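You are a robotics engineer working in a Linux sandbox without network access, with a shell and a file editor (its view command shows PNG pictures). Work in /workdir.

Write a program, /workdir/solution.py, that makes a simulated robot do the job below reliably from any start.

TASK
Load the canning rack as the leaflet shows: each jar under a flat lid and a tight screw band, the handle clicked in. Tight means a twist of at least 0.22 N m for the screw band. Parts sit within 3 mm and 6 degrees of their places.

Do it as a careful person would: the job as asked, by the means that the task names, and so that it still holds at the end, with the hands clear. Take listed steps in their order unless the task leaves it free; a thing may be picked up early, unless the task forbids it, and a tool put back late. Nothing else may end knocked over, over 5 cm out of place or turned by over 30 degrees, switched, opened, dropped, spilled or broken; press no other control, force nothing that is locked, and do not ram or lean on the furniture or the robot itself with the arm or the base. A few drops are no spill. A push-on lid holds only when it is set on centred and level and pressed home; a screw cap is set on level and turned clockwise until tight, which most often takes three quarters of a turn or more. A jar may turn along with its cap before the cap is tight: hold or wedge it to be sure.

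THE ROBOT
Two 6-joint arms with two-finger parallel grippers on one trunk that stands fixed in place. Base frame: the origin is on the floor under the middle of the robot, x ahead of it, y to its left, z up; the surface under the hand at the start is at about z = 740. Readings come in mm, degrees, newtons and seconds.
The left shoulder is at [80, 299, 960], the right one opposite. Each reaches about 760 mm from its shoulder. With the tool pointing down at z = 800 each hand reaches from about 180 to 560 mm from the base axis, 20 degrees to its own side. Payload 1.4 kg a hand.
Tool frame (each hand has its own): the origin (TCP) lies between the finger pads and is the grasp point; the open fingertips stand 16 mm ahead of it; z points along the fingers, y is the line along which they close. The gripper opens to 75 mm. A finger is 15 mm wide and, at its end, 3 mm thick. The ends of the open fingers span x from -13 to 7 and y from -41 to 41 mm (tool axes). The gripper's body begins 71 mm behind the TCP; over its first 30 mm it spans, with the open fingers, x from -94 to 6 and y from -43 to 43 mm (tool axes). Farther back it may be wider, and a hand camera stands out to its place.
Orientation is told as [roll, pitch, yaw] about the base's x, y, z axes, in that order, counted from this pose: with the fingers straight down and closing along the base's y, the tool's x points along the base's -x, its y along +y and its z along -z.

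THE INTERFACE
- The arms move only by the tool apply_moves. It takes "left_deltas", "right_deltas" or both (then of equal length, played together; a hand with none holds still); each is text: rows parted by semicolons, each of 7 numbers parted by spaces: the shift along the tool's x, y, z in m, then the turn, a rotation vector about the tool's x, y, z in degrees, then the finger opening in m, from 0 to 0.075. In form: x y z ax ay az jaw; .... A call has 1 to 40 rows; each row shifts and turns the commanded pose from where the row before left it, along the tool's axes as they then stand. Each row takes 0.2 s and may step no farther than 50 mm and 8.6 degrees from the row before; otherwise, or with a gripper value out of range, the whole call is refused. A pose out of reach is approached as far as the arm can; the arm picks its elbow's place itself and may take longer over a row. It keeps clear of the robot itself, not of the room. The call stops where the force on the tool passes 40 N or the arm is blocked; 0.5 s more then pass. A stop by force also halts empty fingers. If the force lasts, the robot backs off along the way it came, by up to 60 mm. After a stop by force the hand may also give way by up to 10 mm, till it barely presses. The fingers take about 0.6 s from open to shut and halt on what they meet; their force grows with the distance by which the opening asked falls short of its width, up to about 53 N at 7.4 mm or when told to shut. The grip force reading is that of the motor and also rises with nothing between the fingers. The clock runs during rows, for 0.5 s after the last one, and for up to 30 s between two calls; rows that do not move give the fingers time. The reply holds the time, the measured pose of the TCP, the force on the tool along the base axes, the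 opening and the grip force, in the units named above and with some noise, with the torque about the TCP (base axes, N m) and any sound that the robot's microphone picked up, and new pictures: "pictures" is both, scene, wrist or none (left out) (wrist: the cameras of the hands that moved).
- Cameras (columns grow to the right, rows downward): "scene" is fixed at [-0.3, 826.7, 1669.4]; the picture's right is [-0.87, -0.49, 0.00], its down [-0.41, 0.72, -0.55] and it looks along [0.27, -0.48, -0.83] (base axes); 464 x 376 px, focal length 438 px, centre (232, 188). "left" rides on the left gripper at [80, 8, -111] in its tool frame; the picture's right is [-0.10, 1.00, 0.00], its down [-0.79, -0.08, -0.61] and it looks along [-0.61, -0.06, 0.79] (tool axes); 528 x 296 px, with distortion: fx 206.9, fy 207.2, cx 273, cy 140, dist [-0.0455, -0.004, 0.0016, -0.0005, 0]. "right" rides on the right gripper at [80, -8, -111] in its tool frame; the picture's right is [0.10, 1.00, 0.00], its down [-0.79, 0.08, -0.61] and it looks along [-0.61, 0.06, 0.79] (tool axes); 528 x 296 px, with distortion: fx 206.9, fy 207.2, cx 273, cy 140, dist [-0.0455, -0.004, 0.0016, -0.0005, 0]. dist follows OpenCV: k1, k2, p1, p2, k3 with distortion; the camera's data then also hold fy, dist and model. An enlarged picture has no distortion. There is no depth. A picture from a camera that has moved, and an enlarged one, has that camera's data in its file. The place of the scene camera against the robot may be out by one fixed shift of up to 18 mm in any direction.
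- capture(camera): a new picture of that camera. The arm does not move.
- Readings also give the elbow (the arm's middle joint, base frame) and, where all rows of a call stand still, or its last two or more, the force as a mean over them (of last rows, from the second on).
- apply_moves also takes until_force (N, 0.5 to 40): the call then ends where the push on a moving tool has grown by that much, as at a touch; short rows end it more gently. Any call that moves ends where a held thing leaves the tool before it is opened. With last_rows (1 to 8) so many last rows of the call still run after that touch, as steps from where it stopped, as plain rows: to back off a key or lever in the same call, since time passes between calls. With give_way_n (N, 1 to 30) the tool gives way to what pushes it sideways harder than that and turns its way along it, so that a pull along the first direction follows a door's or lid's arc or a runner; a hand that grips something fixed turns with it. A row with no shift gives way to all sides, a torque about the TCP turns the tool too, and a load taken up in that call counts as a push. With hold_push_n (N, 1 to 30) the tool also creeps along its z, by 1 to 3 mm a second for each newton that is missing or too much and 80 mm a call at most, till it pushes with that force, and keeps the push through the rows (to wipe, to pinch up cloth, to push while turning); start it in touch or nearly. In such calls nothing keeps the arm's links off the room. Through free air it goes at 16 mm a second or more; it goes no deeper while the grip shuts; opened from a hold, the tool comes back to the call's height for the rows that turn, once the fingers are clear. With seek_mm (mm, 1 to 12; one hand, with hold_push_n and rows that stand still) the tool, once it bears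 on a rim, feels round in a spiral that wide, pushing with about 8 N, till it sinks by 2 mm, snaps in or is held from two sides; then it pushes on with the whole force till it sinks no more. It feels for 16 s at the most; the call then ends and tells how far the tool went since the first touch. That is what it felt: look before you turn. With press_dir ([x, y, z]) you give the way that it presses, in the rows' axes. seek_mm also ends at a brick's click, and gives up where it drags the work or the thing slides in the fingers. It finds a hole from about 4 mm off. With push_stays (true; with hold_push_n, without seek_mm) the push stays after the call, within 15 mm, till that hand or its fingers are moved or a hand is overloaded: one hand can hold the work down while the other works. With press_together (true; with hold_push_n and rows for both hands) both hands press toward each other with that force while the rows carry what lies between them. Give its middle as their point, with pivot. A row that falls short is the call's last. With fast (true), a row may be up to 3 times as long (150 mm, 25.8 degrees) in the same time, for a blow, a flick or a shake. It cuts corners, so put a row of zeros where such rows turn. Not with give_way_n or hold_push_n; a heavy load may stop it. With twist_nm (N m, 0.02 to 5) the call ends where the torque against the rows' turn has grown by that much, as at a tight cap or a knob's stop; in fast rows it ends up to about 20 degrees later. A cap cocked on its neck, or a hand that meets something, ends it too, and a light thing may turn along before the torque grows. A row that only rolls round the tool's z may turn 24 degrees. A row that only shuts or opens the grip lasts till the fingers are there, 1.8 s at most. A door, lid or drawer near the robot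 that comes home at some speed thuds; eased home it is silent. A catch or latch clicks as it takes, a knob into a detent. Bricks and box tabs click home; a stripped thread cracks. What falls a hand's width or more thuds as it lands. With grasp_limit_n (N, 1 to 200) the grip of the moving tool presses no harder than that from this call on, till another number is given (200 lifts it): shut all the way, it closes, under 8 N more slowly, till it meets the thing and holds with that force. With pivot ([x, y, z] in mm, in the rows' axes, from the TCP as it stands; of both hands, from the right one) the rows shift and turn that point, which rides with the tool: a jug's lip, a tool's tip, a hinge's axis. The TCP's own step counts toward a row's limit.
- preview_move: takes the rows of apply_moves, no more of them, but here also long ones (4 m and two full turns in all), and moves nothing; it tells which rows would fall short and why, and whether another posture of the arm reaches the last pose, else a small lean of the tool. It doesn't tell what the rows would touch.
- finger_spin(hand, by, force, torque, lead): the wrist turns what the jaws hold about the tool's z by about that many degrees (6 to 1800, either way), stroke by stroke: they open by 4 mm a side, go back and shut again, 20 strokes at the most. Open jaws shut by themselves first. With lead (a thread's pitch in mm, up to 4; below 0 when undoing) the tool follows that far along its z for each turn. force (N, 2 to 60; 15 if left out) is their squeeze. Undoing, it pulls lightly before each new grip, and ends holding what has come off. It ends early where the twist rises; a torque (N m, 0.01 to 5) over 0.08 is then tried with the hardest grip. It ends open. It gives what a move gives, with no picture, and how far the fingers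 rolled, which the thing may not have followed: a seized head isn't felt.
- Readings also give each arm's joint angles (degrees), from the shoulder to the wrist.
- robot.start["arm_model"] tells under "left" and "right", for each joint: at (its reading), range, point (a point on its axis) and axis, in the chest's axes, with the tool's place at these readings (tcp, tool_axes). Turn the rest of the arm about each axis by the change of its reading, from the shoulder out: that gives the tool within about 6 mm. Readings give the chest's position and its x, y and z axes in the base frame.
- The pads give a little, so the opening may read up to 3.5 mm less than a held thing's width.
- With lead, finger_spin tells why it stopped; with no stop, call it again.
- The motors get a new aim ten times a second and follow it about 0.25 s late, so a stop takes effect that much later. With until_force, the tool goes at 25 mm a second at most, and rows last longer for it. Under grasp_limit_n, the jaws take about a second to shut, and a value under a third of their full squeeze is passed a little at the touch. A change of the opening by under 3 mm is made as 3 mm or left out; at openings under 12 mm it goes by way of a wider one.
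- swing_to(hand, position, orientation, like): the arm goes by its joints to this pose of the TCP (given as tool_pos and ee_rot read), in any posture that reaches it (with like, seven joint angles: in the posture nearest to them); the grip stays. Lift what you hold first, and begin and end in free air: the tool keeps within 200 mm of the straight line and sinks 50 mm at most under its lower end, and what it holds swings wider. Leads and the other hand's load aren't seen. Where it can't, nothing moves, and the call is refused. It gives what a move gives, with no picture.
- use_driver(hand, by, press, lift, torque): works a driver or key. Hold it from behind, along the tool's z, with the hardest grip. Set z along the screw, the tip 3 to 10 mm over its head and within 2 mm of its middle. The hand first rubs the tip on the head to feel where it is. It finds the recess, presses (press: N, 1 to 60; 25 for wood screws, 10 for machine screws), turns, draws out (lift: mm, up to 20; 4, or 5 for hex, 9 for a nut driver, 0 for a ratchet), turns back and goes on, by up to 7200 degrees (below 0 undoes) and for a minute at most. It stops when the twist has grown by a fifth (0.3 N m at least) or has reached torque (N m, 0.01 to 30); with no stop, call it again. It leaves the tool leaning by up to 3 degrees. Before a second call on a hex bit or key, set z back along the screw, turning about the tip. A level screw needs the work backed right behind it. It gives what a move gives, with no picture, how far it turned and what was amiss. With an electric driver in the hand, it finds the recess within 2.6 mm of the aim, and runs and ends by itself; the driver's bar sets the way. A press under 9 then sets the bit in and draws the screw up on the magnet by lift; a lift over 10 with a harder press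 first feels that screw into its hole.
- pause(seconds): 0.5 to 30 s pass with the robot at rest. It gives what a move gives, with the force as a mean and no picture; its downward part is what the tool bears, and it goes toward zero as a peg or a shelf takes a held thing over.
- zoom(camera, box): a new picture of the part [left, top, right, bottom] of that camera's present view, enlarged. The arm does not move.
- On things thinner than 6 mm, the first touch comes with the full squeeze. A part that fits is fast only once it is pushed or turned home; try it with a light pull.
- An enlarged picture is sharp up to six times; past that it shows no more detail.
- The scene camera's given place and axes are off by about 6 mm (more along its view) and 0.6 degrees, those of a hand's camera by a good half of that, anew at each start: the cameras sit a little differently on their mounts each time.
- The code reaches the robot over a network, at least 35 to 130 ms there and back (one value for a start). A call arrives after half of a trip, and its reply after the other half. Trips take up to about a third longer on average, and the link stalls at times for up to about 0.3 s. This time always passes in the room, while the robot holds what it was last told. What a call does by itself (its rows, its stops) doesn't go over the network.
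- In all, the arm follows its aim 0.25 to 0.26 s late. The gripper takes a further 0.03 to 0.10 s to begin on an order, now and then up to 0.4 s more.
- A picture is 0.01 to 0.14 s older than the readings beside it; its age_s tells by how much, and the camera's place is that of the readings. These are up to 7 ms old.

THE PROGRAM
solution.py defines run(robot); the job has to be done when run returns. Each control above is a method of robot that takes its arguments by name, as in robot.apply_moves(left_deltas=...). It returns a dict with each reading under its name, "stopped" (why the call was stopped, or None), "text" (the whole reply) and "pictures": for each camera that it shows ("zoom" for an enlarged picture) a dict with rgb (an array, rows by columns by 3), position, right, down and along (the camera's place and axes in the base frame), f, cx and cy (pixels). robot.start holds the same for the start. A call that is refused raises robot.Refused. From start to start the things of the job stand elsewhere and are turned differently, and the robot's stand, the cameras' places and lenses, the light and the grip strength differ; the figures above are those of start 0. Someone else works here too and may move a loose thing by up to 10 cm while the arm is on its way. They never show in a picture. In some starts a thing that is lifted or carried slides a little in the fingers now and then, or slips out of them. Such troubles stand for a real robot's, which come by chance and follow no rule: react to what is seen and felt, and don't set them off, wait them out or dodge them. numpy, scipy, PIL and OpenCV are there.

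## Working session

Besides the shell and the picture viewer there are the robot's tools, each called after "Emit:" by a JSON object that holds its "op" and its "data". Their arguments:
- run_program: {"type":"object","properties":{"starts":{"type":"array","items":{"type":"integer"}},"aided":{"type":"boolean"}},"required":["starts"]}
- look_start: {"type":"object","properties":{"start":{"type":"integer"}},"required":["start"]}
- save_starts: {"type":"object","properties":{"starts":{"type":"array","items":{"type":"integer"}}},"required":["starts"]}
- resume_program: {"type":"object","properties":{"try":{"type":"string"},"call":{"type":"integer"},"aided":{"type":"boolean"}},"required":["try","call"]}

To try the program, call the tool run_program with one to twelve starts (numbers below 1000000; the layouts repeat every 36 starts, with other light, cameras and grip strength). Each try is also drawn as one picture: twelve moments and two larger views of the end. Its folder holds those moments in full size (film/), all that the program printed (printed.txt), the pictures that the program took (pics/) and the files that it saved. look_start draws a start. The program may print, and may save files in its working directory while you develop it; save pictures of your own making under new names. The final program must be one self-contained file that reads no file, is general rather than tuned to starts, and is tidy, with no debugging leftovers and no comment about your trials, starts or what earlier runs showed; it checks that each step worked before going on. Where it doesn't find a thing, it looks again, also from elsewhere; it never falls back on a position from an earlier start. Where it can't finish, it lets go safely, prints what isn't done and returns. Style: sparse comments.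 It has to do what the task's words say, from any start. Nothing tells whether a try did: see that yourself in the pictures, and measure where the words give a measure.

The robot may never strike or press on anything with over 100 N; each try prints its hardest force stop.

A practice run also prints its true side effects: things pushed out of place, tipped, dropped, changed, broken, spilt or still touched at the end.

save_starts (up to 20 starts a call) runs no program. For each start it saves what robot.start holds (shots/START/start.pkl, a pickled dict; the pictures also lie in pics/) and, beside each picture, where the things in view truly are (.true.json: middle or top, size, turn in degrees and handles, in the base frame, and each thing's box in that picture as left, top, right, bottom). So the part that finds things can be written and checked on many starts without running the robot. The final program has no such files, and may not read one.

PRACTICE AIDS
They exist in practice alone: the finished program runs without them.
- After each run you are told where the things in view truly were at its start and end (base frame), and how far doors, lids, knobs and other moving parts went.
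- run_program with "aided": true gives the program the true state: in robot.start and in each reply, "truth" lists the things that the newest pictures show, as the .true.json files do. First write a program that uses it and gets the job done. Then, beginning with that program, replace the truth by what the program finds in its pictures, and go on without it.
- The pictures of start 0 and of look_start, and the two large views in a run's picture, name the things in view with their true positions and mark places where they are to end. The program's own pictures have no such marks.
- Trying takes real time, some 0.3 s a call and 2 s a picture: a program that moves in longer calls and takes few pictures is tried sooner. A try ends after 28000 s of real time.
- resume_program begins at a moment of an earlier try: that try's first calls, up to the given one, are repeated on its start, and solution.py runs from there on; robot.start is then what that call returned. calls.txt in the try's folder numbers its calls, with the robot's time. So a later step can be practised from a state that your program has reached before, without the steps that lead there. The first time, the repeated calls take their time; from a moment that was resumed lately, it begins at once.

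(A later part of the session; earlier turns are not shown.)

```bash
cd /workdir; ls; ls dev; wc -l dev/m_*.py; cat dev/m_core.py
```

```text
dev
pics
runs
shots
solution.py
start0
D16.pkl
M16.pkl
a1.py
a2.py
a3.py
a4.py
a5.py
a6.py
a7.py
a8.py
a9.py
b1.py
b10.py
b2.py
b3.py
b4.py
b5.py
b6.py
b7.py
b8.py
b9.py
cal.pkl
cal0.py
cam0.py
cmd.py
cmdat.py
data.py
exp1.py
exp10.py
exp11.py
exp2.py
exp3.py
exp4.py
exp5.py
exp6.py
exp7.py
exp8.py
exp9.py
kin.py
kin0.py
logwrap.py
m_cal.py
m_core.py
m_vis.py
mk.sh
pl.py
pnp0.py
rs.py
sheet.png
sheet.py
tools.py
   38 dev/m_cal.py
  416 dev/m_core.py
   98 dev/m_vis.py
  552 total
import copy

import cv2
import numpy as np
from scipy import ndimage
from scipy.optimize import least_squares
from scipy.spatial.transform import Rotation

TABLE, BOARD = 740.0, 750.0
PLATE = TABLE + 7.0
SIDE = {"left": 1, "right": -1}
DOWN = np.diag([-1.0, 1.0, -1.0])
UP = np.array([0.0, 0.0, 1.0])
Q_LOW = np.array([-148.0, -88, 2, -88, 2, -118])
Q_HIGH = np.array([173.0, 118, 175, 88, 178, 118])


# ---------------------------------------------------------------- geometry

def rx(deg):
    c, s = np.cos(np.radians(deg)), np.sin(np.radians(deg))
    return np.array([[1, 0, 0], [0, c, -s], [0, s, c]])


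def ry(deg):
    c, s = np.cos(np.radians(deg)), np.sin(np.radians(deg))
    return np.array([[c, 0, s], [0, 1, 0], [-s, 0, c]])


def rz(deg):
    c, s = np.cos(np.radians(deg)), np.sin(np.radians(deg))
    return np.array([[c, -s, 0], [s, c, 0], [0, 0, 1]])


def rot(vector):
    return cv2.Rodrigues(np.radians(np.asarray(vector, float)))[0]


def rotvec(matrix):
    return Rotation.from_matrix(matrix).as_rotvec(degrees=True)


def polar(radius, deg, z=0.0):
    return np.array([radius * np.cos(np.radians(deg)), radius * np.sin(np.radians(deg)), z])


def bearing(v):
    return float(np.degrees(np.arctan2(v[1], v[0])))


def wrap(deg, period=360.0):
    return (deg + period / 2) % period - period / 2


def flat(v):
    return np.hypot(np.asarray(v)[..., 0], np.asarray(v)[..., 1])


def at_height(p, z):
    return np.array([p[0], p[1], z], float)


def tool(yaw, tilt):
    """Tool axes with a level closing line, the fingers leaning forward by tilt."""
    return rz(yaw) @ ry(-tilt) @ DOWN


def chain(side, q):
    """Joint origins, joint axes, link mass centres and the tool pose."""
    r1 = rz(-side * q[0])
    r2 = r1 @ ry(q[1])
    r3 = r2 @ ry(q[2] - 90)
    r4 = r3 @ ry(q[3] - 90)
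    r5 = r4 @ rx(side * (q[4] - 90))
    r6 = r5 @ rz(side * q[5]) @ DOWN
    base = np.array([60.0, 300.0 * side, 960.0])
    shoulder = base + 20 * r1[:, 0]
    elbow = shoulder + 264 * r2[:, 2]
    wrist = elbow + r3 @ [245, 0, 60]
    hand = wrist - 74 * r4[:, 2]
    origins = np.array([base, shoulder, elbow, wrist, hand, hand])
    axes = np.array([-side * UP, r1[:, 1], r1[:, 1], r1[:, 1], side * r4[:, 0], side * r5[:, 2]])
    centres = np.array([base, shoulder + 130 * r2[:, 2], elbow + r3 @ [120, 0, 55],
                        wrist - 55 * r4[:, 2], hand, hand + r6 @ [15, 0, 80]])
    return origins, axes, centres, hand + r6 @ [44, 0, 166.33], r6


def forward(side, q):
    return chain(side, q)[3:]


def inverse(side, p, axes):
    w = p - axes @ [44, 0, 166.33] - [60, 300 * side, 960]
    turn = bearing(w)
    m = rz(-turn) @ axes @ DOWN
    pitch = np.arctan2(m[0, 2], m[2, 2])
    u, v = flat(w) - 20 + 74 * np.sin(pitch), w[2] + 74 * np.cos(pitch)
    upper, fore = 264.0, np.hypot(245, 60)
    bend = np.arccos(np.clip((u * u + v * v - upper ** 2 - fore ** 2) / (2 * upper * fore), -1, 1))
    q2 = np.arctan2(u, v) - np.arctan2(fore * np.sin(bend), upper + fore * np.cos(bend))
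    q3 = bend + np.arctan2(60, 245)
    return np.degrees([-side * np.radians(turn), q2, q3, pitch - q2 - q3 + np.pi,
                       np.pi / 2 - side * np.arcsin(np.clip(m[1, 2], -1, 1)),
                       side * np.arctan2(m[1, 0], m[1, 1])])


def wrench_torques(side, q, force, moment=(0, 0, 0)):
    """Joint torques (N m) that balance a push and a twist exerted by the tool."""
    origins, axes, _, p, _ = chain(side, q)
    return (np.cross(axes, p - origins) @ force) / 1000 + axes @ moment


def weight_torques(side, q):
    origins, axes, centres, _, _ = chain(side, q)
    mass = np.array([0, 1.47, 0.98, 0.47, 0.4, 0.6])
    moments = np.cumsum((mass[:, None] * centres)[::-1], 0)[::-1]
    lever = moments - np.cumsum(mass[::-1])[::-1, None] * origins
    return (axes[:, 0] * lever[:, 1] - axes[:, 1] * lever[:, 0]) * 9.81e-3


# ---------------------------------------------------------------- cameras

class View:
    """A picture with its lens and its place in the room."""

    def __init__(self, picture, p, axes):
        self.rgb, self.blurred = picture["rgb"], {}
        self.p, self.axes = p, axes
        self.focal = np.array([picture["f"], picture.get("fy", picture["f"])])
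        self.centre = np.array([picture["cx"], picture["cy"]]) - 0.5
        self.dist = np.array(picture.get("dist", np.zeros(5)), float)

    def placed(self, p, axes):
        other = copy.copy(self)
        other.p, other.axes = p, axes
        return other

    def project(self, points):
        c = (np.asarray(points, float) - self.p) @ self.axes
        depth = np.maximum(c[..., 2], 1e-3)
        x, y = np.clip(c[..., 0] / depth, -1.9, 1.9), np.clip(c[..., 1] / depth, -1.1, 1.1)
        k1, k2, p1, p2, k3 = self.dist
        r2 = x * x + y * y
        gain = 1 + r2 * (k1 + r2 * (k2 + r2 * k3))
        return np.stack([x * gain + 2 * p1 * x * y + p2 * (r2 + 2 * x * x),
                         y * gain + p1 * (r2 + 2 * y * y) + 2 * p2 * x * y], -1) * self.focal + self.centre

    def rays(self, pixels):
        k = np.array([[self.focal[0], 0, self.centre[0]], [0, self.focal[1], self.centre[1]], [0, 0, 1]])
        n = cv2.undistortPointsIter(np.asarray(pixels, float).reshape(-1, 1, 2), k, self.dist,
                                    None, None, (3, 20, 1e-6)).reshape(-1, 2)
        return np.c_[n, np.ones(len(n))] @ self.axes.T

    def on_plane(self, pixels, z):
        rays = self.rays(pixels)
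        return self.p + rays * ((z - self.p[2]) / rays[:, 2])[:, None]

    def inside(self, pixels, margin=2):
        h, w = self.rgb.shape[:2]
        return ((pixels >= margin) & (pixels <= [w - 1 - margin, h - 1 - margin])).all(-1)

    def free(self, pixels):
        return self.inside(pixels)

    def sample(self, pixels, blur=0.0):
        if blur not in self.blurred:
            image = self.rgb.astype(np.float32)
            self.blurred[blur] = cv2.GaussianBlur(image, (0, 0), blur) if blur else image
        uv = np.asarray(pixels, np.float32)
        return cv2.remap(self.blurred[blur], uv[..., 0], uv[..., 1], cv2.INTER_LINEAR, borderMode=cv2.BORDER_REPLICATE)

    def from_above(self, centre, half, step=1.0):
        """The picture as seen from straight above on the level of centre, and where it is valid."""
        g = np.arange(-half, half + step / 2, step)
        grid = np.stack(np.broadcast_arrays(centre[0] + g[:, None], centre[1] + g[None], centre[2]), -1)
        pixels = self.project(grid)
        blur = round(0.3 * step * self.focal[0] / np.linalg.norm(centre - self.p), 1)
        return self.sample(pixels, blur if blur > 0.4 else 0.0), self.free(pixels), grid


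# ---------------------------------------------------------------- the rack

RING_RADIUS = 85.0
HOLES = np.array([polar(r, 30 + 60 * k) for r in (40, 106) for k in range(6)]
                 + [polar(RING_RADIUS, 60 * k) + polar(12, 60 * k + 120 * j) for k in range(6) for j in range(3)])


def rack_holes(rack):
    return HOLES @ rz(rack[2]).T + [rack[0], rack[1], PLATE]


def dark_spots(view, centre, half):
    top, valid, grid = view.from_above(at_height(centre, PLATE), half)
    smooth = cv2.GaussianBlur(np.log(top.mean(-1) + 25), (0, 0), 2.8)
    xx, yy, xy = (cv2.Sobel(smooth, -1, i, j) / 4 for i, j in ((2, 0), (0, 2), (1, 1)))
    e = ((xx + yy) / 2 - np.hypot((xx - yy) / 2, xy)) * 2.8 ** 2
    valid = ndimage.binary_erosion(valid, iterations=6)
    i, j = np.nonzero((e == ndimage.maximum_filter(e, 7)) & (e > 0.1) & valid)
    di = (e[i - 1, j] - e[i + 1, j]) / (2 * (e[i - 1, j] - 2 * e[i, j] + e[i + 1, j]) - 1e-9)
    dj = (e[i, j - 1] - e[i, j + 1]) / (2 * (e[i, j - 1] - 2 * e[i, j] + e[i, j + 1]) - 1e-9)
    return grid[i, j] + np.c_[di, dj, 0 * di]


def vote_for_rack(spots, yaws, scales):
    best = (0.0, None, None)
    for yaw in yaws:
        for scale in scales:
            pattern = scale * HOLES @ rz(yaw).T
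            votes = (spots[:, None, :2] - pattern[None, :, :2]).reshape(-1, 2)
            low = votes.min(0)
            cells = np.rint((votes - low) / 2).astype(int)
            tally = np.zeros(cells.max(0) + 1, np.float32)
            np.add.at(tally, tuple(cells.T), 1)
            tally = cv2.GaussianBlur(tally, (7, 7), 1.3, borderType=cv2.BORDER_CONSTANT)
            peak = np.unravel_index(tally.argmax(), tally.shape)
            if tally[peak] > best[0]:
                centre = low + 2 * np.array(peak)
                best = (tally[peak], np.r_[centre, yaw], pattern + at_height(centre, PLATE))
    return best[1:]


def match_rack(view, centre, half, yaws):
    """Rough rack pose, hole numbers and hole pixels in a view whose own pose may be degrees off."""
    spots = dark_spots(view, centre, half)
    if len(spots) < 8:
        return None
    rack, expected = vote_for_rack(spots, yaws, (0.9, 0.95, 1.0, 1.05, 1.1))
    holes, fitted, x = rack_holes(rack), view, np.zeros(6)
    for tolerance in (6, 5, 3, 2):
        gaps = np.linalg.norm(spots[:, None] - expected[None], axis=-1)
        ids = np.nonzero(gaps.min(0) < tolerance)[0]
        if len(ids) < 8:
            return None
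        pixels = fitted.project(spots[gaps.argmin(0)[ids]])

        def misfit(v):
            seen = view.placed(view.p + v[:3], rot(v[3:]) @ view.axes).project(holes[ids])
            return np.r_[(seen - pixels).ravel() / 0.3, v / [25, 25, 25, 5, 5, 5]]

        x = least_squares(misfit, x, loss="soft_l1").x
        fitted = view.placed(view.p + x[:3], rot(x[3:]) @ view.axes)
        spots, expected = dark_spots(fitted, rack, 130), holes
        if len(spots) < 8:
            return None
    return (rack, ids, pixels) if len(ids) >= 13 else None


# ---------------------------------------------------------------- the arms

class Failed(Exception):
    """A step did not work."""


class Arm:
    """One arm: a model of where it truly is, and moves that allow for its soft, sticky joints."""

    FRICTION = np.array([0.3, 1.05, 1.0, 0.7, 0.5, 0.5])
    STIFFNESS = np.radians([80.0, 80, 80, 10, 10, 10])
    # joint offsets, flex, play, camera mount, shift of the whole
    PRIOR = np.r_[np.zeros(6), 0, -0.08, -0.05, -0.8, -0.7, 0, -0.13, -0.06, -0.02, -0.03, -0.07, -0.07, np.zeros(9)]
    SPREAD = np.r_[1, 1.5, 1.5, 3, 3, 3, 0.01, 0.06, 0.06, 0.2, 0.2, 0.01, np.full(6, 0.03),
                   3, 3, 3, 0.35, 0.35, 0.35, 20, 20, 20]

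    def __init__(self, robot, hand):
        self.robot, self.hand, self.side = robot, hand, SIDE[hand]
        self.base = np.array([60.0, 300.0 * self.side, 960.0])
        self.model = self.PRIOR.copy()
        self.sense, self.load = np.zeros(6), 0.0
        self.q = None
        self.take(robot.start)
        self.command = self.read
        self.jaw = self.width
        picture = robot.start["pictures"][hand]
        self.mount = self.read[1].T @ (np.array(picture["position"]) - self.read[0])
        self.mount_axes = self.read[1].T @ np.array([picture[k] for k in ("right", "down", "along")]).T

    def take(self, reply):
        self.reply = reply
        angles = Rotation.from_euler("xyz", reply[self.hand + "_ee_rot"], degrees=True)
        self.read = np.array(reply[self.hand + "_tool_pos"], float), angles.as_matrix() @ DOWN
        q = inverse(self.side, *self.read)
        if self.q is not None:
            self.sense = np.clip(self.sense + (q - self.q) / 0.3, -1, 1)
        self.q, self.width = q, reply[self.hand + "_grip_width"]

    def state(self):
        torques = weight_torques(self.side, self.q) + wrench_torques(self.side, self.q, self.load * UP)
        return self.q, torques, self.sense

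    def pose(self, state=None, model=None):
        q, torques, sense = state or self.state()
        m = self.model if model is None else model
        p, axes = forward(self.side, q + m[:6] + m[6:12] * torques + m[12:18] * sense)
        return p + m[24:27], axes

    def camera(self, state=None, model=None):
        m = self.model if model is None else model
        p, axes = self.pose(state, m)
        return p + axes @ (self.mount + m[18:21]), axes @ rot(m[21:24]) @ self.mount_axes

    def joints(self, p, axes):
        """Readings at which the tool truly has this pose."""
        m = self.model
        q = inverse(self.side, p - m[24:27], axes)
        torques = weight_torques(self.side, q) + wrench_torques(self.side, q, self.load * UP)
        return q - m[:6] - m[6:12] * torques - m[12:18] * self.sense

    def reaches(self, p, axes, margin=3.0):
        q = self.joints(p, axes)
        return bool((q > Q_LOW + margin).all() and (q < Q_HIGH - margin).all() and q[2] > 24 + margin)

    def look(self, box=None):
        if box is None:
            picture = self.robot.capture(camera=self.hand)["pictures"][self.hand]
        else:
            picture = self.robot.zoom(camera=self.hand, box=[int(v) for v in box])["pictures"]["zoom"]
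        return View(picture, *self.camera())

    def send(self, aims, wait=3, **options):
        """Plays joint aims as rows of tool steps, then stands still for some rows."""
        p, axes = self.command
        rows = []
        for aim in aims:
            goal, goal_axes = forward(self.side, np.clip(aim, Q_LOW + 0.3, Q_HIGH - 0.3))
            turn = rotvec(axes.T @ goal_axes)
            n = int(max(np.linalg.norm(goal - p) / 48, np.linalg.norm(turn) / 8.3)) + 1
            shift = (goal - p) / n
            for _ in range(n):
                p = p + shift
                rows.append((np.r_[axes.T @ shift / 1000, turn / n], p, axes @ rot(turn / n)))
                axes = rows[-1][2]
        rows += [(np.zeros(6), p, axes)] * wait
        for k in range(0, len(rows), 40):
            part = rows[k:k + 40]
            text = ";".join(" ".join(f"{v:.6f}" for v in (*r[0], self.jaw / 1000)) for r in part)
            self.take(self.robot.apply_moves(**{self.hand + "_deltas": text}, pictures="none", **options))
            if self.reply["stopped"]:
                self.command = self.read
                return False
            self.command = part[-1][1:]
        return True

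    def sag(self, q, force=(0, 0, 0), moment=(0, 0, 0)):
        return wrench_torques(self.side, q, self.load * UP + force, moment) / self.STIFFNESS

    def follow(self, poses, wait=3, force=(0, 0, 0)):
        aims, last, sense = [], self.q, self.sense.copy()
        for p, axes in poses:
            q = self.joints(p, axes)
            sense = np.clip(sense + (q - last) / 0.15, -1, 1)
            aims.append(q + self.FRICTION * sense + self.sag(q, force))
            last = q
        return self.send(aims, wait)

    def line(self, start, end, step=30.0, turn=6.0):
        (p0, axes0), (p1, axes1) = start, end
        frames = [rz(-bearing(p - self.base)) @ axes for p, axes in (start, end)]
        angles = [Rotation.from_matrix(f @ DOWN).as_euler("ZYX", degrees=True) for f in frames]
        swing = np.abs(angles[1] - angles[0]).max() + abs(bearing(p1 - self.base) - bearing(p0 - self.base))
        n = int(max(np.linalg.norm(p1 - p0) / step, swing / turn)) + 1
        poses = []
        for t in np.arange(1, n + 1) / n:
            p, a = p0 + t * (p1 - p0), angles[0] + t * (angles[1] - angles[0])
            poses.append((p, rz(bearing(p - self.base) + a[0]) @ ry(a[1]) @ rx(a[2]) @ DOWN))
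        return poses

    def move(self, p, axes=None, step=30.0, wait=4, force=(0, 0, 0)):
        here = self.pose()
        return self.follow(self.line(here, (p, here[1] if axes is None else axes), step), wait, force)

    def point(self, offset):
        p, axes = self.pose()
        return p + axes @ offset

    def lead(self):
        return inverse(self.side, *self.command) - self.q

    def trim(self, target, offset, within=0.4, tries=5, force=(0, 0, 0)):
        """Brings a point that rides with the tool over the target, with the wrist, which sticks least."""
        for _ in range(tries):
            error = (target - self.point(offset))[:2]
            if flat(error) < within:
                return True
            origins, axes = chain(self.side, self.q)[:2]
            here = self.read[0] + self.read[1] @ offset
            slope = np.radians(np.cross(axes[3:5], here - origins[3:5])[:, :2].T)
            step = np.zeros(6)
            step[3:5] = np.clip(np.linalg.solve(slope, error), -2, 2)
            sag = self.sag(self.q, force)
            lead, way = self.lead() - sag, np.sign(step)
            push = np.where(lead * way > 0.8 * self.FRICTION, lead, self.FRICTION * way)
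            self.send([self.q + sag + np.where(np.abs(step) > 0.04, step + push, 0.3 * lead)], 2)
        return flat(target - self.point(offset)) < 2 * within

    def grip(self, opening, wait=3, **options):
        self.jaw = opening
        self.send([], wait, **options)
        return self.width

    def calibrate(self, sightings, rack):
        """Fits the model and the rack's pose to the holes seen from several postures."""
        nominal = inverse(self.side, self.base + [330, 0, -100], DOWN)
        nominal = (nominal, weight_torques(self.side, nominal), np.zeros(6))

        def misfit(x):
            model = self.PRIOR + x[:-3] * self.SPREAD
            holes = rack_holes(rack + x[-3:])
            out = [(view.placed(*self.camera(state, model)).project(holes[ids]) - pixels).ravel()
                   * 207 / view.focal[0] / 0.6 for view, state, ids, pixels in sightings]
            drift = self.pose(nominal, model)[0] - forward(self.side, nominal[0])[0]
            return np.r_[np.concatenate(out), x[:-3], drift / 6]

        fit = least_squares(misfit, np.r_[(self.model - self.PRIOR) / self.SPREAD, 0, 0, 0])
        fit = least_squares(misfit, fit.x, loss="soft_l1", max_nfev=8)
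        self.model = self.PRIOR + fit.x[:-3] * self.SPREAD
        return rack + fit.x[-3:], 0.6 * np.sqrt(np.mean(fit.fun[:-30] ** 2))
```

```bash
cd /workdir/dev; cat m_vis.py; cat m_cal.py; cat logwrap.py; cat mk.sh; cat tools.py; cat data.py; cat pl.py
```

```text
# ---------------------------------------------------------------- round things

# Circles about the middle of a thing's top: radius, height, and how far a point may face the camera to show
OUTLINE = {
    "jar": [(20.5, -6.5, -1, 0.3), (22.3, 0.0, 0.6, 1)],
    "lid": [(24.5, 0.0, -1, 0.2), (24.5, -2.4, 0.2, 1)],
    "band": [(20.0, 0.0, -1, 1), (27.2, -0.5, -1, 0.1)],
}
RINGS = {"jar": (-5.0, [20.5]), "lid": (-1.0, [24.5]), "band": (0.0, [20.0, 27.0])}
TONE_WEIGHTS = {"jar": (0.5, 1.0, 0.3), "lid": (0.6, 1.0, 1.0), "band": (1.0, 1.0, 1.0)}


def tones(rgb):
    """Brightness, redness and yellowness, in which edges count alike in shade and in glare."""
    r, g, b = np.moveaxis(np.log(np.asarray(rgb, np.float32) + 12), -1, 0)
    return np.stack([(r + g + b) / 3, 1.4 * (r - g), 1.4 * (g - b)], -1)


def ring_kernel(radius):
    i, j = np.mgrid[-31:32, -31:32].astype(np.float32)
    weight = np.exp(-0.5 * ((np.hypot(i, j) - radius) / 0.8) ** 2)
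    angle = 2 * np.arctan2(j, i)
    return np.array([weight * np.cos(angle), weight * np.sin(angle), weight]) / weight.sum()


def ring_map(view, kind, centre, half):
    """For each place round centre: how well the edges there run in this kind's circles."""
    height, radii = RINGS[kind]
    top, valid, grid = view.from_above(centre + height * UP, half + 30)
    t = cv2.GaussianBlur(tones(top) * np.float32(TONE_WEIGHTS[kind]), (0, 0), 0.8)
    gi, gj = (cv2.Sobel(t, -1, *d) / 8 for d in ((0, 1), (1, 0)))
    power = (gi * gi + gj * gj).sum(-1) + 0.025 ** 2
    valid = ndimage.binary_erosion(valid, iterations=2).astype(np.float32)
    fields = [valid * (gi * gi - gj * gj).sum(-1) / power, valid * 2 * (gi * gj).sum(-1) / power, valid]
    kernel = sum(ring_kernel(r) for r in radii) / len(radii)
    a, b, seen = (cv2.filter2D(f, -1, k.astype(np.float32))[30:-30, 30:-30] for f, k in zip(fields, kernel))
    return (a + b) / np.maximum(seen, 0.7), seen, grid[30:-30, 30:-30] - height * UP


def circle(centre, axes, radius, degrees):
    a = np.radians(degrees)
    return centre + radius * (np.cos(a)[:, None] * axes[:, 0] + np.sin(a)[:, None] * axes[:, 1])


def find_edges(view, pixels, normals, reach, weights):
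    """Offsets along the normals to the best edges nearby, and how clear they are."""
    offsets = np.arange(-reach - 1, reach + 1.1, 0.5)
    grid = pixels[:, None] + offsets[None, :, None] * normals[:, None]
    along = np.c_[-normals[:, 1], normals[:, 0]]
    colour = sum(view.sample(grid + s * along[:, None], 0.7) for s in (-2, -1, 0, 1, 2)) / 5
    t = tones(colour) * weights
    steps = np.linalg.norm(t[:, 4:] - t[:, :-4], axis=-1) * view.free(grid[:, 2:-2])
    offsets, rows = offsets[2:-2], np.arange(len(pixels))
    k = np.clip((steps * np.exp(-0.5 * (offsets / reach) ** 2)).argmax(1), 2, len(offsets) - 3)
    # the edge lies where the colour itself is half way, not its logarithm
    window = colour[rows[:, None], k[:, None] + np.arange(-2, 7).clip(-k[:, None], len(offsets) + 3 - k[:, None])]
    change = window[:, -1] - window[:, 0]
    share = ((window - window[:, :1]) * change[:, None]).sum(-1) / ((change ** 2).sum(-1)[:, None] + 1e-6)
    shift = np.clip(0.5 * (4.5 - share.clip(0, 1).sum(1)), -1, 1)
    return offsets[k] + shift, np.clip(steps[rows, k] / 0.2 - 0.25, 0, 1)


def fit_outline(view, kind, centre, spread, axes=np.eye(3), lean=0.01):
    """Place and axes of a round thing whose outline lies within some pixels of the guess, and the share seen."""
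    degrees = np.arange(0, 360, 3.0)
    prior = np.r_[np.broadcast_to(spread, 3), lean, lean]
    scale = view.focal[0] / np.linalg.norm(centre - view.p)
    facing = np.cos(np.radians(degrees - bearing((view.p - centre) @ axes)))
    shown = np.array([(facing >= low) & (facing <= high) for _, _, low, high in OUTLINE[kind]])
    x = np.zeros(5)
    for reach in (3.0 * scale, 2.0 * scale, 1.2 * scale, 3, 2.5):
        def outline(v):
            turned = rot([v[3], v[4], 0]) @ axes
            return np.array([circle(centre + v[:3] + h * turned[:, 2], turned, r, degrees) for r, h, *_ in OUTLINE[kind]])

        points = outline(x)
        pixels = view.project(points)
        along = (np.roll(pixels, -1, 1) - np.roll(pixels, 1, 1))[shown]
        normals = np.c_[along[:, 1], -along[:, 0]] / (np.linalg.norm(along, axis=1, keepdims=True) + 1e-9)
        pixels = pixels[shown]
        slopes = np.array([((view.project(outline(x + 0.1 * e))[shown] - pixels) * normals).sum(1) / 0.1 for e in np.eye(5)]).T
        found, clear = find_edges(view, pixels, normals, max(reach, 2.5), TONE_WEIGHTS[kind])
        step, noise = np.zeros(5), 0.6 + 0.3 * scale
        for width in np.geomspace(max(reach, 2), max(reach / 4, 0.6), 6):
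            weight = clear / (1 + ((found - slopes @ step) / width) ** 2) ** 2 / noise ** 2
            step = np.linalg.solve(slopes.T * weight @ slopes + np.diag(prior ** -2.0), slopes.T @ (weight * found) - x / prior ** 2)
        x = x + step
    global DBG; DBG = (pixels + normals * found[:, None], np.nonzero(shown)[0], clear * (np.abs(found - slopes @ step) < 2))
    hits = (np.abs(found - slopes @ step) < 0.7 + 0.1 * scale) & (clear > 0.2)
    return centre + x[:3], rot([x[3], x[4], 0]) @ axes, hits.mean()


def measure(view, kind, guess, within=12, depth=4.0, lean=0.01):
    score, _, grid = ring_map(view, kind, guess, within)
    start = grid[np.unravel_index(score.argmax(), score.shape)]
    return fit_outline(view, kind, start, [20, 20, depth], lean=lean)


def aimed_pose(arm, target, yaw, tilt, distance):
    """Tool pose that shows the target in the free upper half of the hand's picture."""
    axes = tool(yaw, tilt)
    return target - axes @ (arm.mount + distance * np.array([-0.3, 0, 0.954])), axes


def calibrate_left(arm):
    rack, sightings = None, []
    for reach, turn, tilt in ((260, -8, 0), (380, -8, 8), (300, 15, 0), (300, -30, 0)):
        arm.move(arm.base + polar(reach, turn, 40), tool(turn, tilt), wait=6)
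        view = arm.look()
        found = match_rack(view, arm.base + polar(reach + 90, turn), 260, np.arange(0, 60, 3))
        if found:
            rack = found[0]
            sightings.append((view, arm.state(), *found[1:]))
            break
    rack, rms = arm.calibrate(sightings, rack)
    centre = at_height(rack, PLATE)
    turn = bearing(centre - arm.base)
    for yaw, tilt, distance in ((0, -10, 300), (70, 0, 300), (60, 12, 250), (0, 25, 240), (-60, 12, 250), (-70, 0, 300), (0, 0, 230)):
        for extra in range(0, 30, 3):
            p, axes = aimed_pose(arm, centre, turn + yaw, tilt + extra, distance)
            p[2] = max(p[2], 850 if abs(yaw) < 30 else 900)
            if arm.reaches(p, axes):
                break
        else:
            continue
        arm.move(p, axes, wait=6)
        view = arm.look()
        found = match_rack(view, rack, 170, rack[2] + np.array([-3, 0, 3]))
        if found:
            sightings.append((view, arm.state(), *found[1:]))
            rack, rms = arm.calibrate(sightings, rack)
        print('cal', yaw, tilt + extra, p.round(), found and len(found[1]), rack.round(1), round(rms, 2))
    print(arm.model.round(2))
    return rack
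import pickle, time
class Logged:
    def __init__(self, robot):
        self._r = robot; self.start = robot.start; self.Refused = robot.Refused; self._n = 0; self.note = None
        self._f = open('log.pkl', 'wb'); self._put('start', {}, robot.start)
    def _put(self, name, kw, r):
        d = dict(r); d['wall'] = time.time(); d['cpu'] = time.process_time(); d['note'] = self.note; self.note = None; d['pictures'] = {c: {k: v for k, v in p.items() if k != 'rgb'} for c, p in (r.get('pictures') or {}).items()}
        pickle.dump((self._n, name, kw, d), self._f); self._f.flush()
    def __getattr__(self, name):
        fn = getattr(self._r, name)
        def call(**kw):
            self._n += 1
            r = fn(**kw); self._put(name, kw, r); return r
        return call
#!/bin/bash
cd /workdir/dev; cat "$@" > /workdir/solution.py
import pickle,glob,json,numpy as np,cv2,sys
from PIL import Image
sys.path.insert(0,'/workdir/dev')
from sheet import sheet
np.set_printoptions(precision=2,suppress=True,linewidth=170)
def rundir(n): return glob.glob('/workdir/runs/'+('%03d_start%d'%n if isinstance(n,tuple) else '%03d_*'%int(n)))[0]
def loadpic(f):
    d=json.load(open(f[:-4]+'.json')); d={k:(np.array(v) if isinstance(v,list) else v) for k,v in d.items()}
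    d['rgb']=np.array(Image.open(f).convert('RGB')); d['file']=f; return d
def loadlog(n,pics=True):
    d=rundir(n); f=open(d+'/log.pkl','rb'); L=[]
    while True:
        try: L.append(pickle.load(f))
        except EOFError: break
    if pics:
        files={c:sorted(glob.glob(d+f'/pics/*_{c}.png'),key=lambda s:int(s.split('/')[-1].split('_')[0])) for c in ['scene','left','right','zoom']}
        for e in L:
            for c,p in e[3]['pictures'].items():
                if files[c]: p['file']=files[c].pop(0)
    return L
def rgb(p):
    if 'rgb' not in p: p['rgb']=np.array(Image.open(p['file']).convert('RGB'))
    return p
def show(ims,cols=2,s=1): sheet(ims,cols,'/workdir/dev/sheet.png',s)
def pose_of(r,h):
    from scipy.spatial.transform import Rotation
    return np.array(r[h+'_tool_pos']),Rotation.from_euler('xyz',r[h+'_ee_rot'],degrees=True).as_matrix()@np.diag([-1.,1,-1])
from tools import *
import os
exec(open('/workdir/dev/m_core.py').read())
class Fake:
    def __init__(s,start): s.start=start
def replay(run,start=None):
    """list of dicts: n, hand, note, view(with prior pose), state, truth"""
    L=loadlog(run); st=start or L[0][3]
    arms={h:Arm(Fake(st),h) for h in ('left','right')}; out=[]
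    for n,name,kw,r in L[1:]:
        for h in arms:
            if h+'_tool_pos' in r: arms[h].take(r)
        for c,p in r['pictures'].items():
            h=kw.get('camera')
            if h in arms: out.append(dict(n=n,hand=h,note=r['note'],view=View(rgb(p),*arms[h].camera()),state=arms[h].state(),truth=r.get('truth'),width=arms[h].width,zoom=c=='zoom'))
    T={}
    for e in L:
        for t in e[3].get('truth') or []: T[(t['name'],tuple(t['centre']))]=t
    return arms,out,list(T.values())
def place(arms,out):
    for e in out: e['view']=e['view'].placed(*arms[e['hand']].camera(e['state'])); e['pose']=arms[e['hand']].pose(e['state'])
STARTS=[0,1,2,4,6,7,10,12,16,18]
exec(open('/workdir/dev/m_vis.py').read())
def draw(view,kind,c,axes=np.eye(3),im=None,k=2,col=(0,255,0)):
    if im is None: im=cv2.resize((255*(view.rgb/255)**.7).astype(np.uint8),None,fx=k,fy=k,interpolation=cv2.INTER_CUBIC)
    for r,h,lo,hi in OUTLINE[kind]:
        P=circle(c+h*axes[:,2],axes,r,np.arange(0,360,9.)); f=np.cos(np.radians(np.arange(0,360,9.)-bearing((view.p-c)@axes)))
        for p in view.project(P[(f>=lo)&(f<=hi)]): cv2.circle(im,tuple(np.rint((p+.5)*k-.5).astype(int)),1,col,-1)
    return im
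def crop(view,im,c,k=2,r=42,size=260):
    p=(view.project(c)+.5)*k; h=r*view.focal[0]/np.linalg.norm(c-view.p)*k
    return cv2.warpAffine(im,np.array([[size/2/h,0,size/2-p[0]*size/2/h],[0,size/2/h,size/2-p[1]*size/2/h]]),(size,size),flags=cv2.INTER_AREA)
TOP={'jar':37,'lid':2.5,'band':7}; NAME={'jar':'filled jelly jar','lid':'flat jar lid','band':'screw band'}
from tools import *
# pl.py run[:start] cols scale [from to] : wrist/zoom pictures of a log, labelled with call numbers
a=sys.argv[1].split(':'); L=loadlog((int(a[0]),int(a[1])) if len(a)>1 else int(a[0]))
sel=sys.argv[4:]
def want(n):
    if not sel: return True
    for s in sel:
        if '-' in s:
            x,y=s.split('-')
            if int(x)<=n<=int(y): return True
        elif int(s)==n: return True
ims=[]
for n,name,kw,r in L[1:]:
    for c,p in r['pictures'].items():
        if (c!='scene' or sel) and want(n):
            im=rgb(p)['rgb'].copy(); cv2.putText(im,str(n),(4,16),0,.55,(0,255,255),2); ims.append(im)
show(ims[:30],int(sys.argv[2]),float(sys.argv[3]))
```

```bash
cd /workdir/dev; cat exp11.py; cat b10.py; cat sheet.py; ls ../runs | head -80; ls ../shots | head -50
```

```text
def aimed_pose(arm, target, yaw, tilt, distance):
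    axes = tool(yaw, tilt)
    return target - axes @ (arm.mount + distance * np.array([-0.3, 0, 0.954])), axes

def box_round(view, point, radius):
    px = view.project(point + np.array([polar(radius, a) for a in range(0, 360, 30)]))
    lo, hi = np.clip(px.min(0), 0, [527, 295]), np.clip(px.max(0), 0, [528, 296])
    return None if (hi - lo).min() < 25 else [*lo, *hi]

def run(robot):
    robot=Logged(robot); L,R=Arm(robot,'left'),Arm(robot,'right')
    R.move(R.base+polar(250,-30,60),tool(-30,0),wait=0)
    rack=None
    def views(arm,tag,fingers=False,tiles=False):
        robot.note=tag; v=arm.look()
        if rack is not None:
            b=box_round(v,at_height(rack,PLATE),135)
            if b: robot.note='rack'; arm.look(b)
        if fingers: robot.note='fingers'; arm.look([180,90,370,170])
        if tiles:
            for b in ([60,0,270,130],[250,0,460,130],[170,90,380,230]): robot.note='tile'; arm.look(b)
        return v
    L.move(L.base+polar(300,-8,40),tool(-8,0),wait=6); v=views(L,'first',True)
    r=[t for t in robot.capture(camera='scene')['truth'] if 'rack' in t['name']][0]; rack=np.array([*r['centre'][:2],r['yaw']]); centre=at_height(rack,PLATE)
    for reach,turn,yaw,tilt in ((290,25,0,0),(270,55,0,0),(420,48,0,15),(430,22,0,15)):
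        L.move(L.base+polar(reach,turn,30),tool(turn+yaw,tilt),wait=6); views(L,'jars',tiles=reach>400)
    turn=bearing(centre-L.base)
    for yaw, tilt, distance in ((70, 0, 300), (0, 25, 240), (-70, 0, 300), (0, 0, 230)):
        for extra in range(0, 30, 3):
            p, axes = aimed_pose(L, centre, turn + yaw, tilt + extra, distance)
            p[2] = max(p[2], 880 if abs(yaw) < 30 else 930)
            if L.reaches(p, axes): break
        else: continue
        L.move(p, axes, wait=6); views(L,'cal',fingers=yaw==70)
    for reach,turn,yaw,tilt,z in ((290,-38,0,0,0),(290,-62,0,0,0),(450,-60,0,15,-20),(450,-42,0,15,-20),(470,-28,0,20,-20),(430,-45,80,0,-20)):
        L.move(L.base+polar(reach,turn,z),tool(turn+yaw,tilt),wait=6); views(L,'lids',tiles=reach>440)
    L.move(L.base+polar(260,40,40),tool(40,0),wait=0)
    for reach,turn,yaw,tilt,z in ((330,25,0,0,0),(450,15,0,15,-20),(450,35,0,15,-20),(430,52,0,20,-20),(400,50,70,0,0),(400,50,-30,10,0)):
        R.move(R.base+polar(reach,turn,z),tool(turn+yaw,tilt),wait=6); views(R,'right',fingers=reach==330,tiles=reach>440)
from data import *
M=pickle.load(open('M16.pkl','rb'))
st=loadlog(9)[0][3]; E={}
for run in (7,8,9,10,13):
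    arms,out,T=replay(run,st); arms['left'].model=M[0,'left']; place(arms,out)
    for e in out: E[run,e['n']]=e
sets={'jar':[(9,23),(9,106),(9,108),(9,110),(9,112),(9,114)]+[k for k in E if k[0]==7 and E[k]['zoom']],'lid':[(9,38),(9,44),(9,49),(10,4),(10,11),(10,13),(10,17),(10,21),(10,28)],'band':[(10,n) for n in (32,35,37,41,47,55,66,88,107)]+[(13,27),(13,56)]}
for kind,keys in sets.items():
  for it in range(2):
    obs=[]
    for k in keys:
        e=E[k]; v=e['view']; tcp=e['pose'][0]
        t=min([t for t in e['truth'] if t['name']==NAME[kind]],key=lambda t:np.linalg.norm(t['centre']-tcp)); c0=np.array(t['centre'])+[0,0,TOP[kind]]
        c,A,q=measure(v,kind,c0,depth=10,lean=.5 if kind=='jar' else 10)
        px,ci,w=DBG
        if q>.5: obs.append((v,c,A,v.rays(px[w>.3]),ci[w>.3])); 
        if it: print(k,kind,c-c0,round(q,2),rotvec(A).round(1))
    O=np.array(OUTLINE[kind])
    free={'jar':[(1,0),(0,1)],'lid':[(1,1)],'band':[(1,0),(1,1)]}[kind]
    def mis(x):
        G=O.copy()
        for i,f in enumerate(free): G[f]+=x[i]
        out=[]
        for i,(v,c,A,R,ci) in enumerate(obs):
            y=x[len(free)+5*i:][:5]; B=rot([y[3],y[4],0])@A; o=(v.p-c-y[:3])@B; d=R@B
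            P=o+d*((G[ci,1]-o[2])/d[:,2])[:,None]; out.append((flat(P)-G[ci,0])/.1); out.append(rotvec(B)[:2]/(.5 if kind=='jar' else 20))
        return np.concatenate(out)
    r=least_squares(mis,np.zeros(len(free)+5*len(obs)),loss='cauchy')
    for i,f in enumerate(free): O[f]+=r.x[i]
    OUTLINE[kind]=O.tolist(); print(kind,O[:,:2].ravel(),np.median(np.abs(r.fun))*.1)
print({t['name']:t['size'] for t in T})
import pickle,sys,numpy as np,cv2
from PIL import Image
def sheet(ims,cols,out,s=1):
    h=max(i.shape[0] for i in ims); w=max(i.shape[1] for i in ims)
    rows=(len(ims)+cols-1)//cols
    S=np.zeros((rows*h,cols*w,3),np.uint8)
    for k,i in enumerate(ims): S[k//cols*h:k//cols*h+i.shape[0],k%cols*w:k%cols*w+i.shape[1]]=i
    if s!=1: S=cv2.resize(S,None,fx=s,fy=s,interpolation=cv2.INTER_CUBIC if s>1 else cv2.INTER_AREA)
    Image.fromarray(S).save(out)
if __name__=='__main__':
    a,b=int(sys.argv[1]),int(sys.argv[2])
    ims=[]
    for n in range(a,b):
        s=pickle.load(open(f'shots/{n}/start.pkl','rb'))
        im=s['pictures']['scene']['rgb'].copy()
        cv2.putText(im,str(n),(5,20),0,0.7,(255,255,0),2)
        ims.append(im)
    sheet(ims,4,'dev/sheet.png')
002_start1
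003_start1
004_start0
005_start13
005_start17
005_start3
006_start0
007_start0
008_start0
009_start0
010_start0
011_start0
012_start0
013_start0
014_start0
015_start0
016_start0
016_start1
016_start10
016_start12
016_start16
016_start18
016_start2
016_start4
016_start6
016_start7
0
1
10
11
12
13
14
15
16
17
18
19
2
3
4
5
6
7
8
9
```

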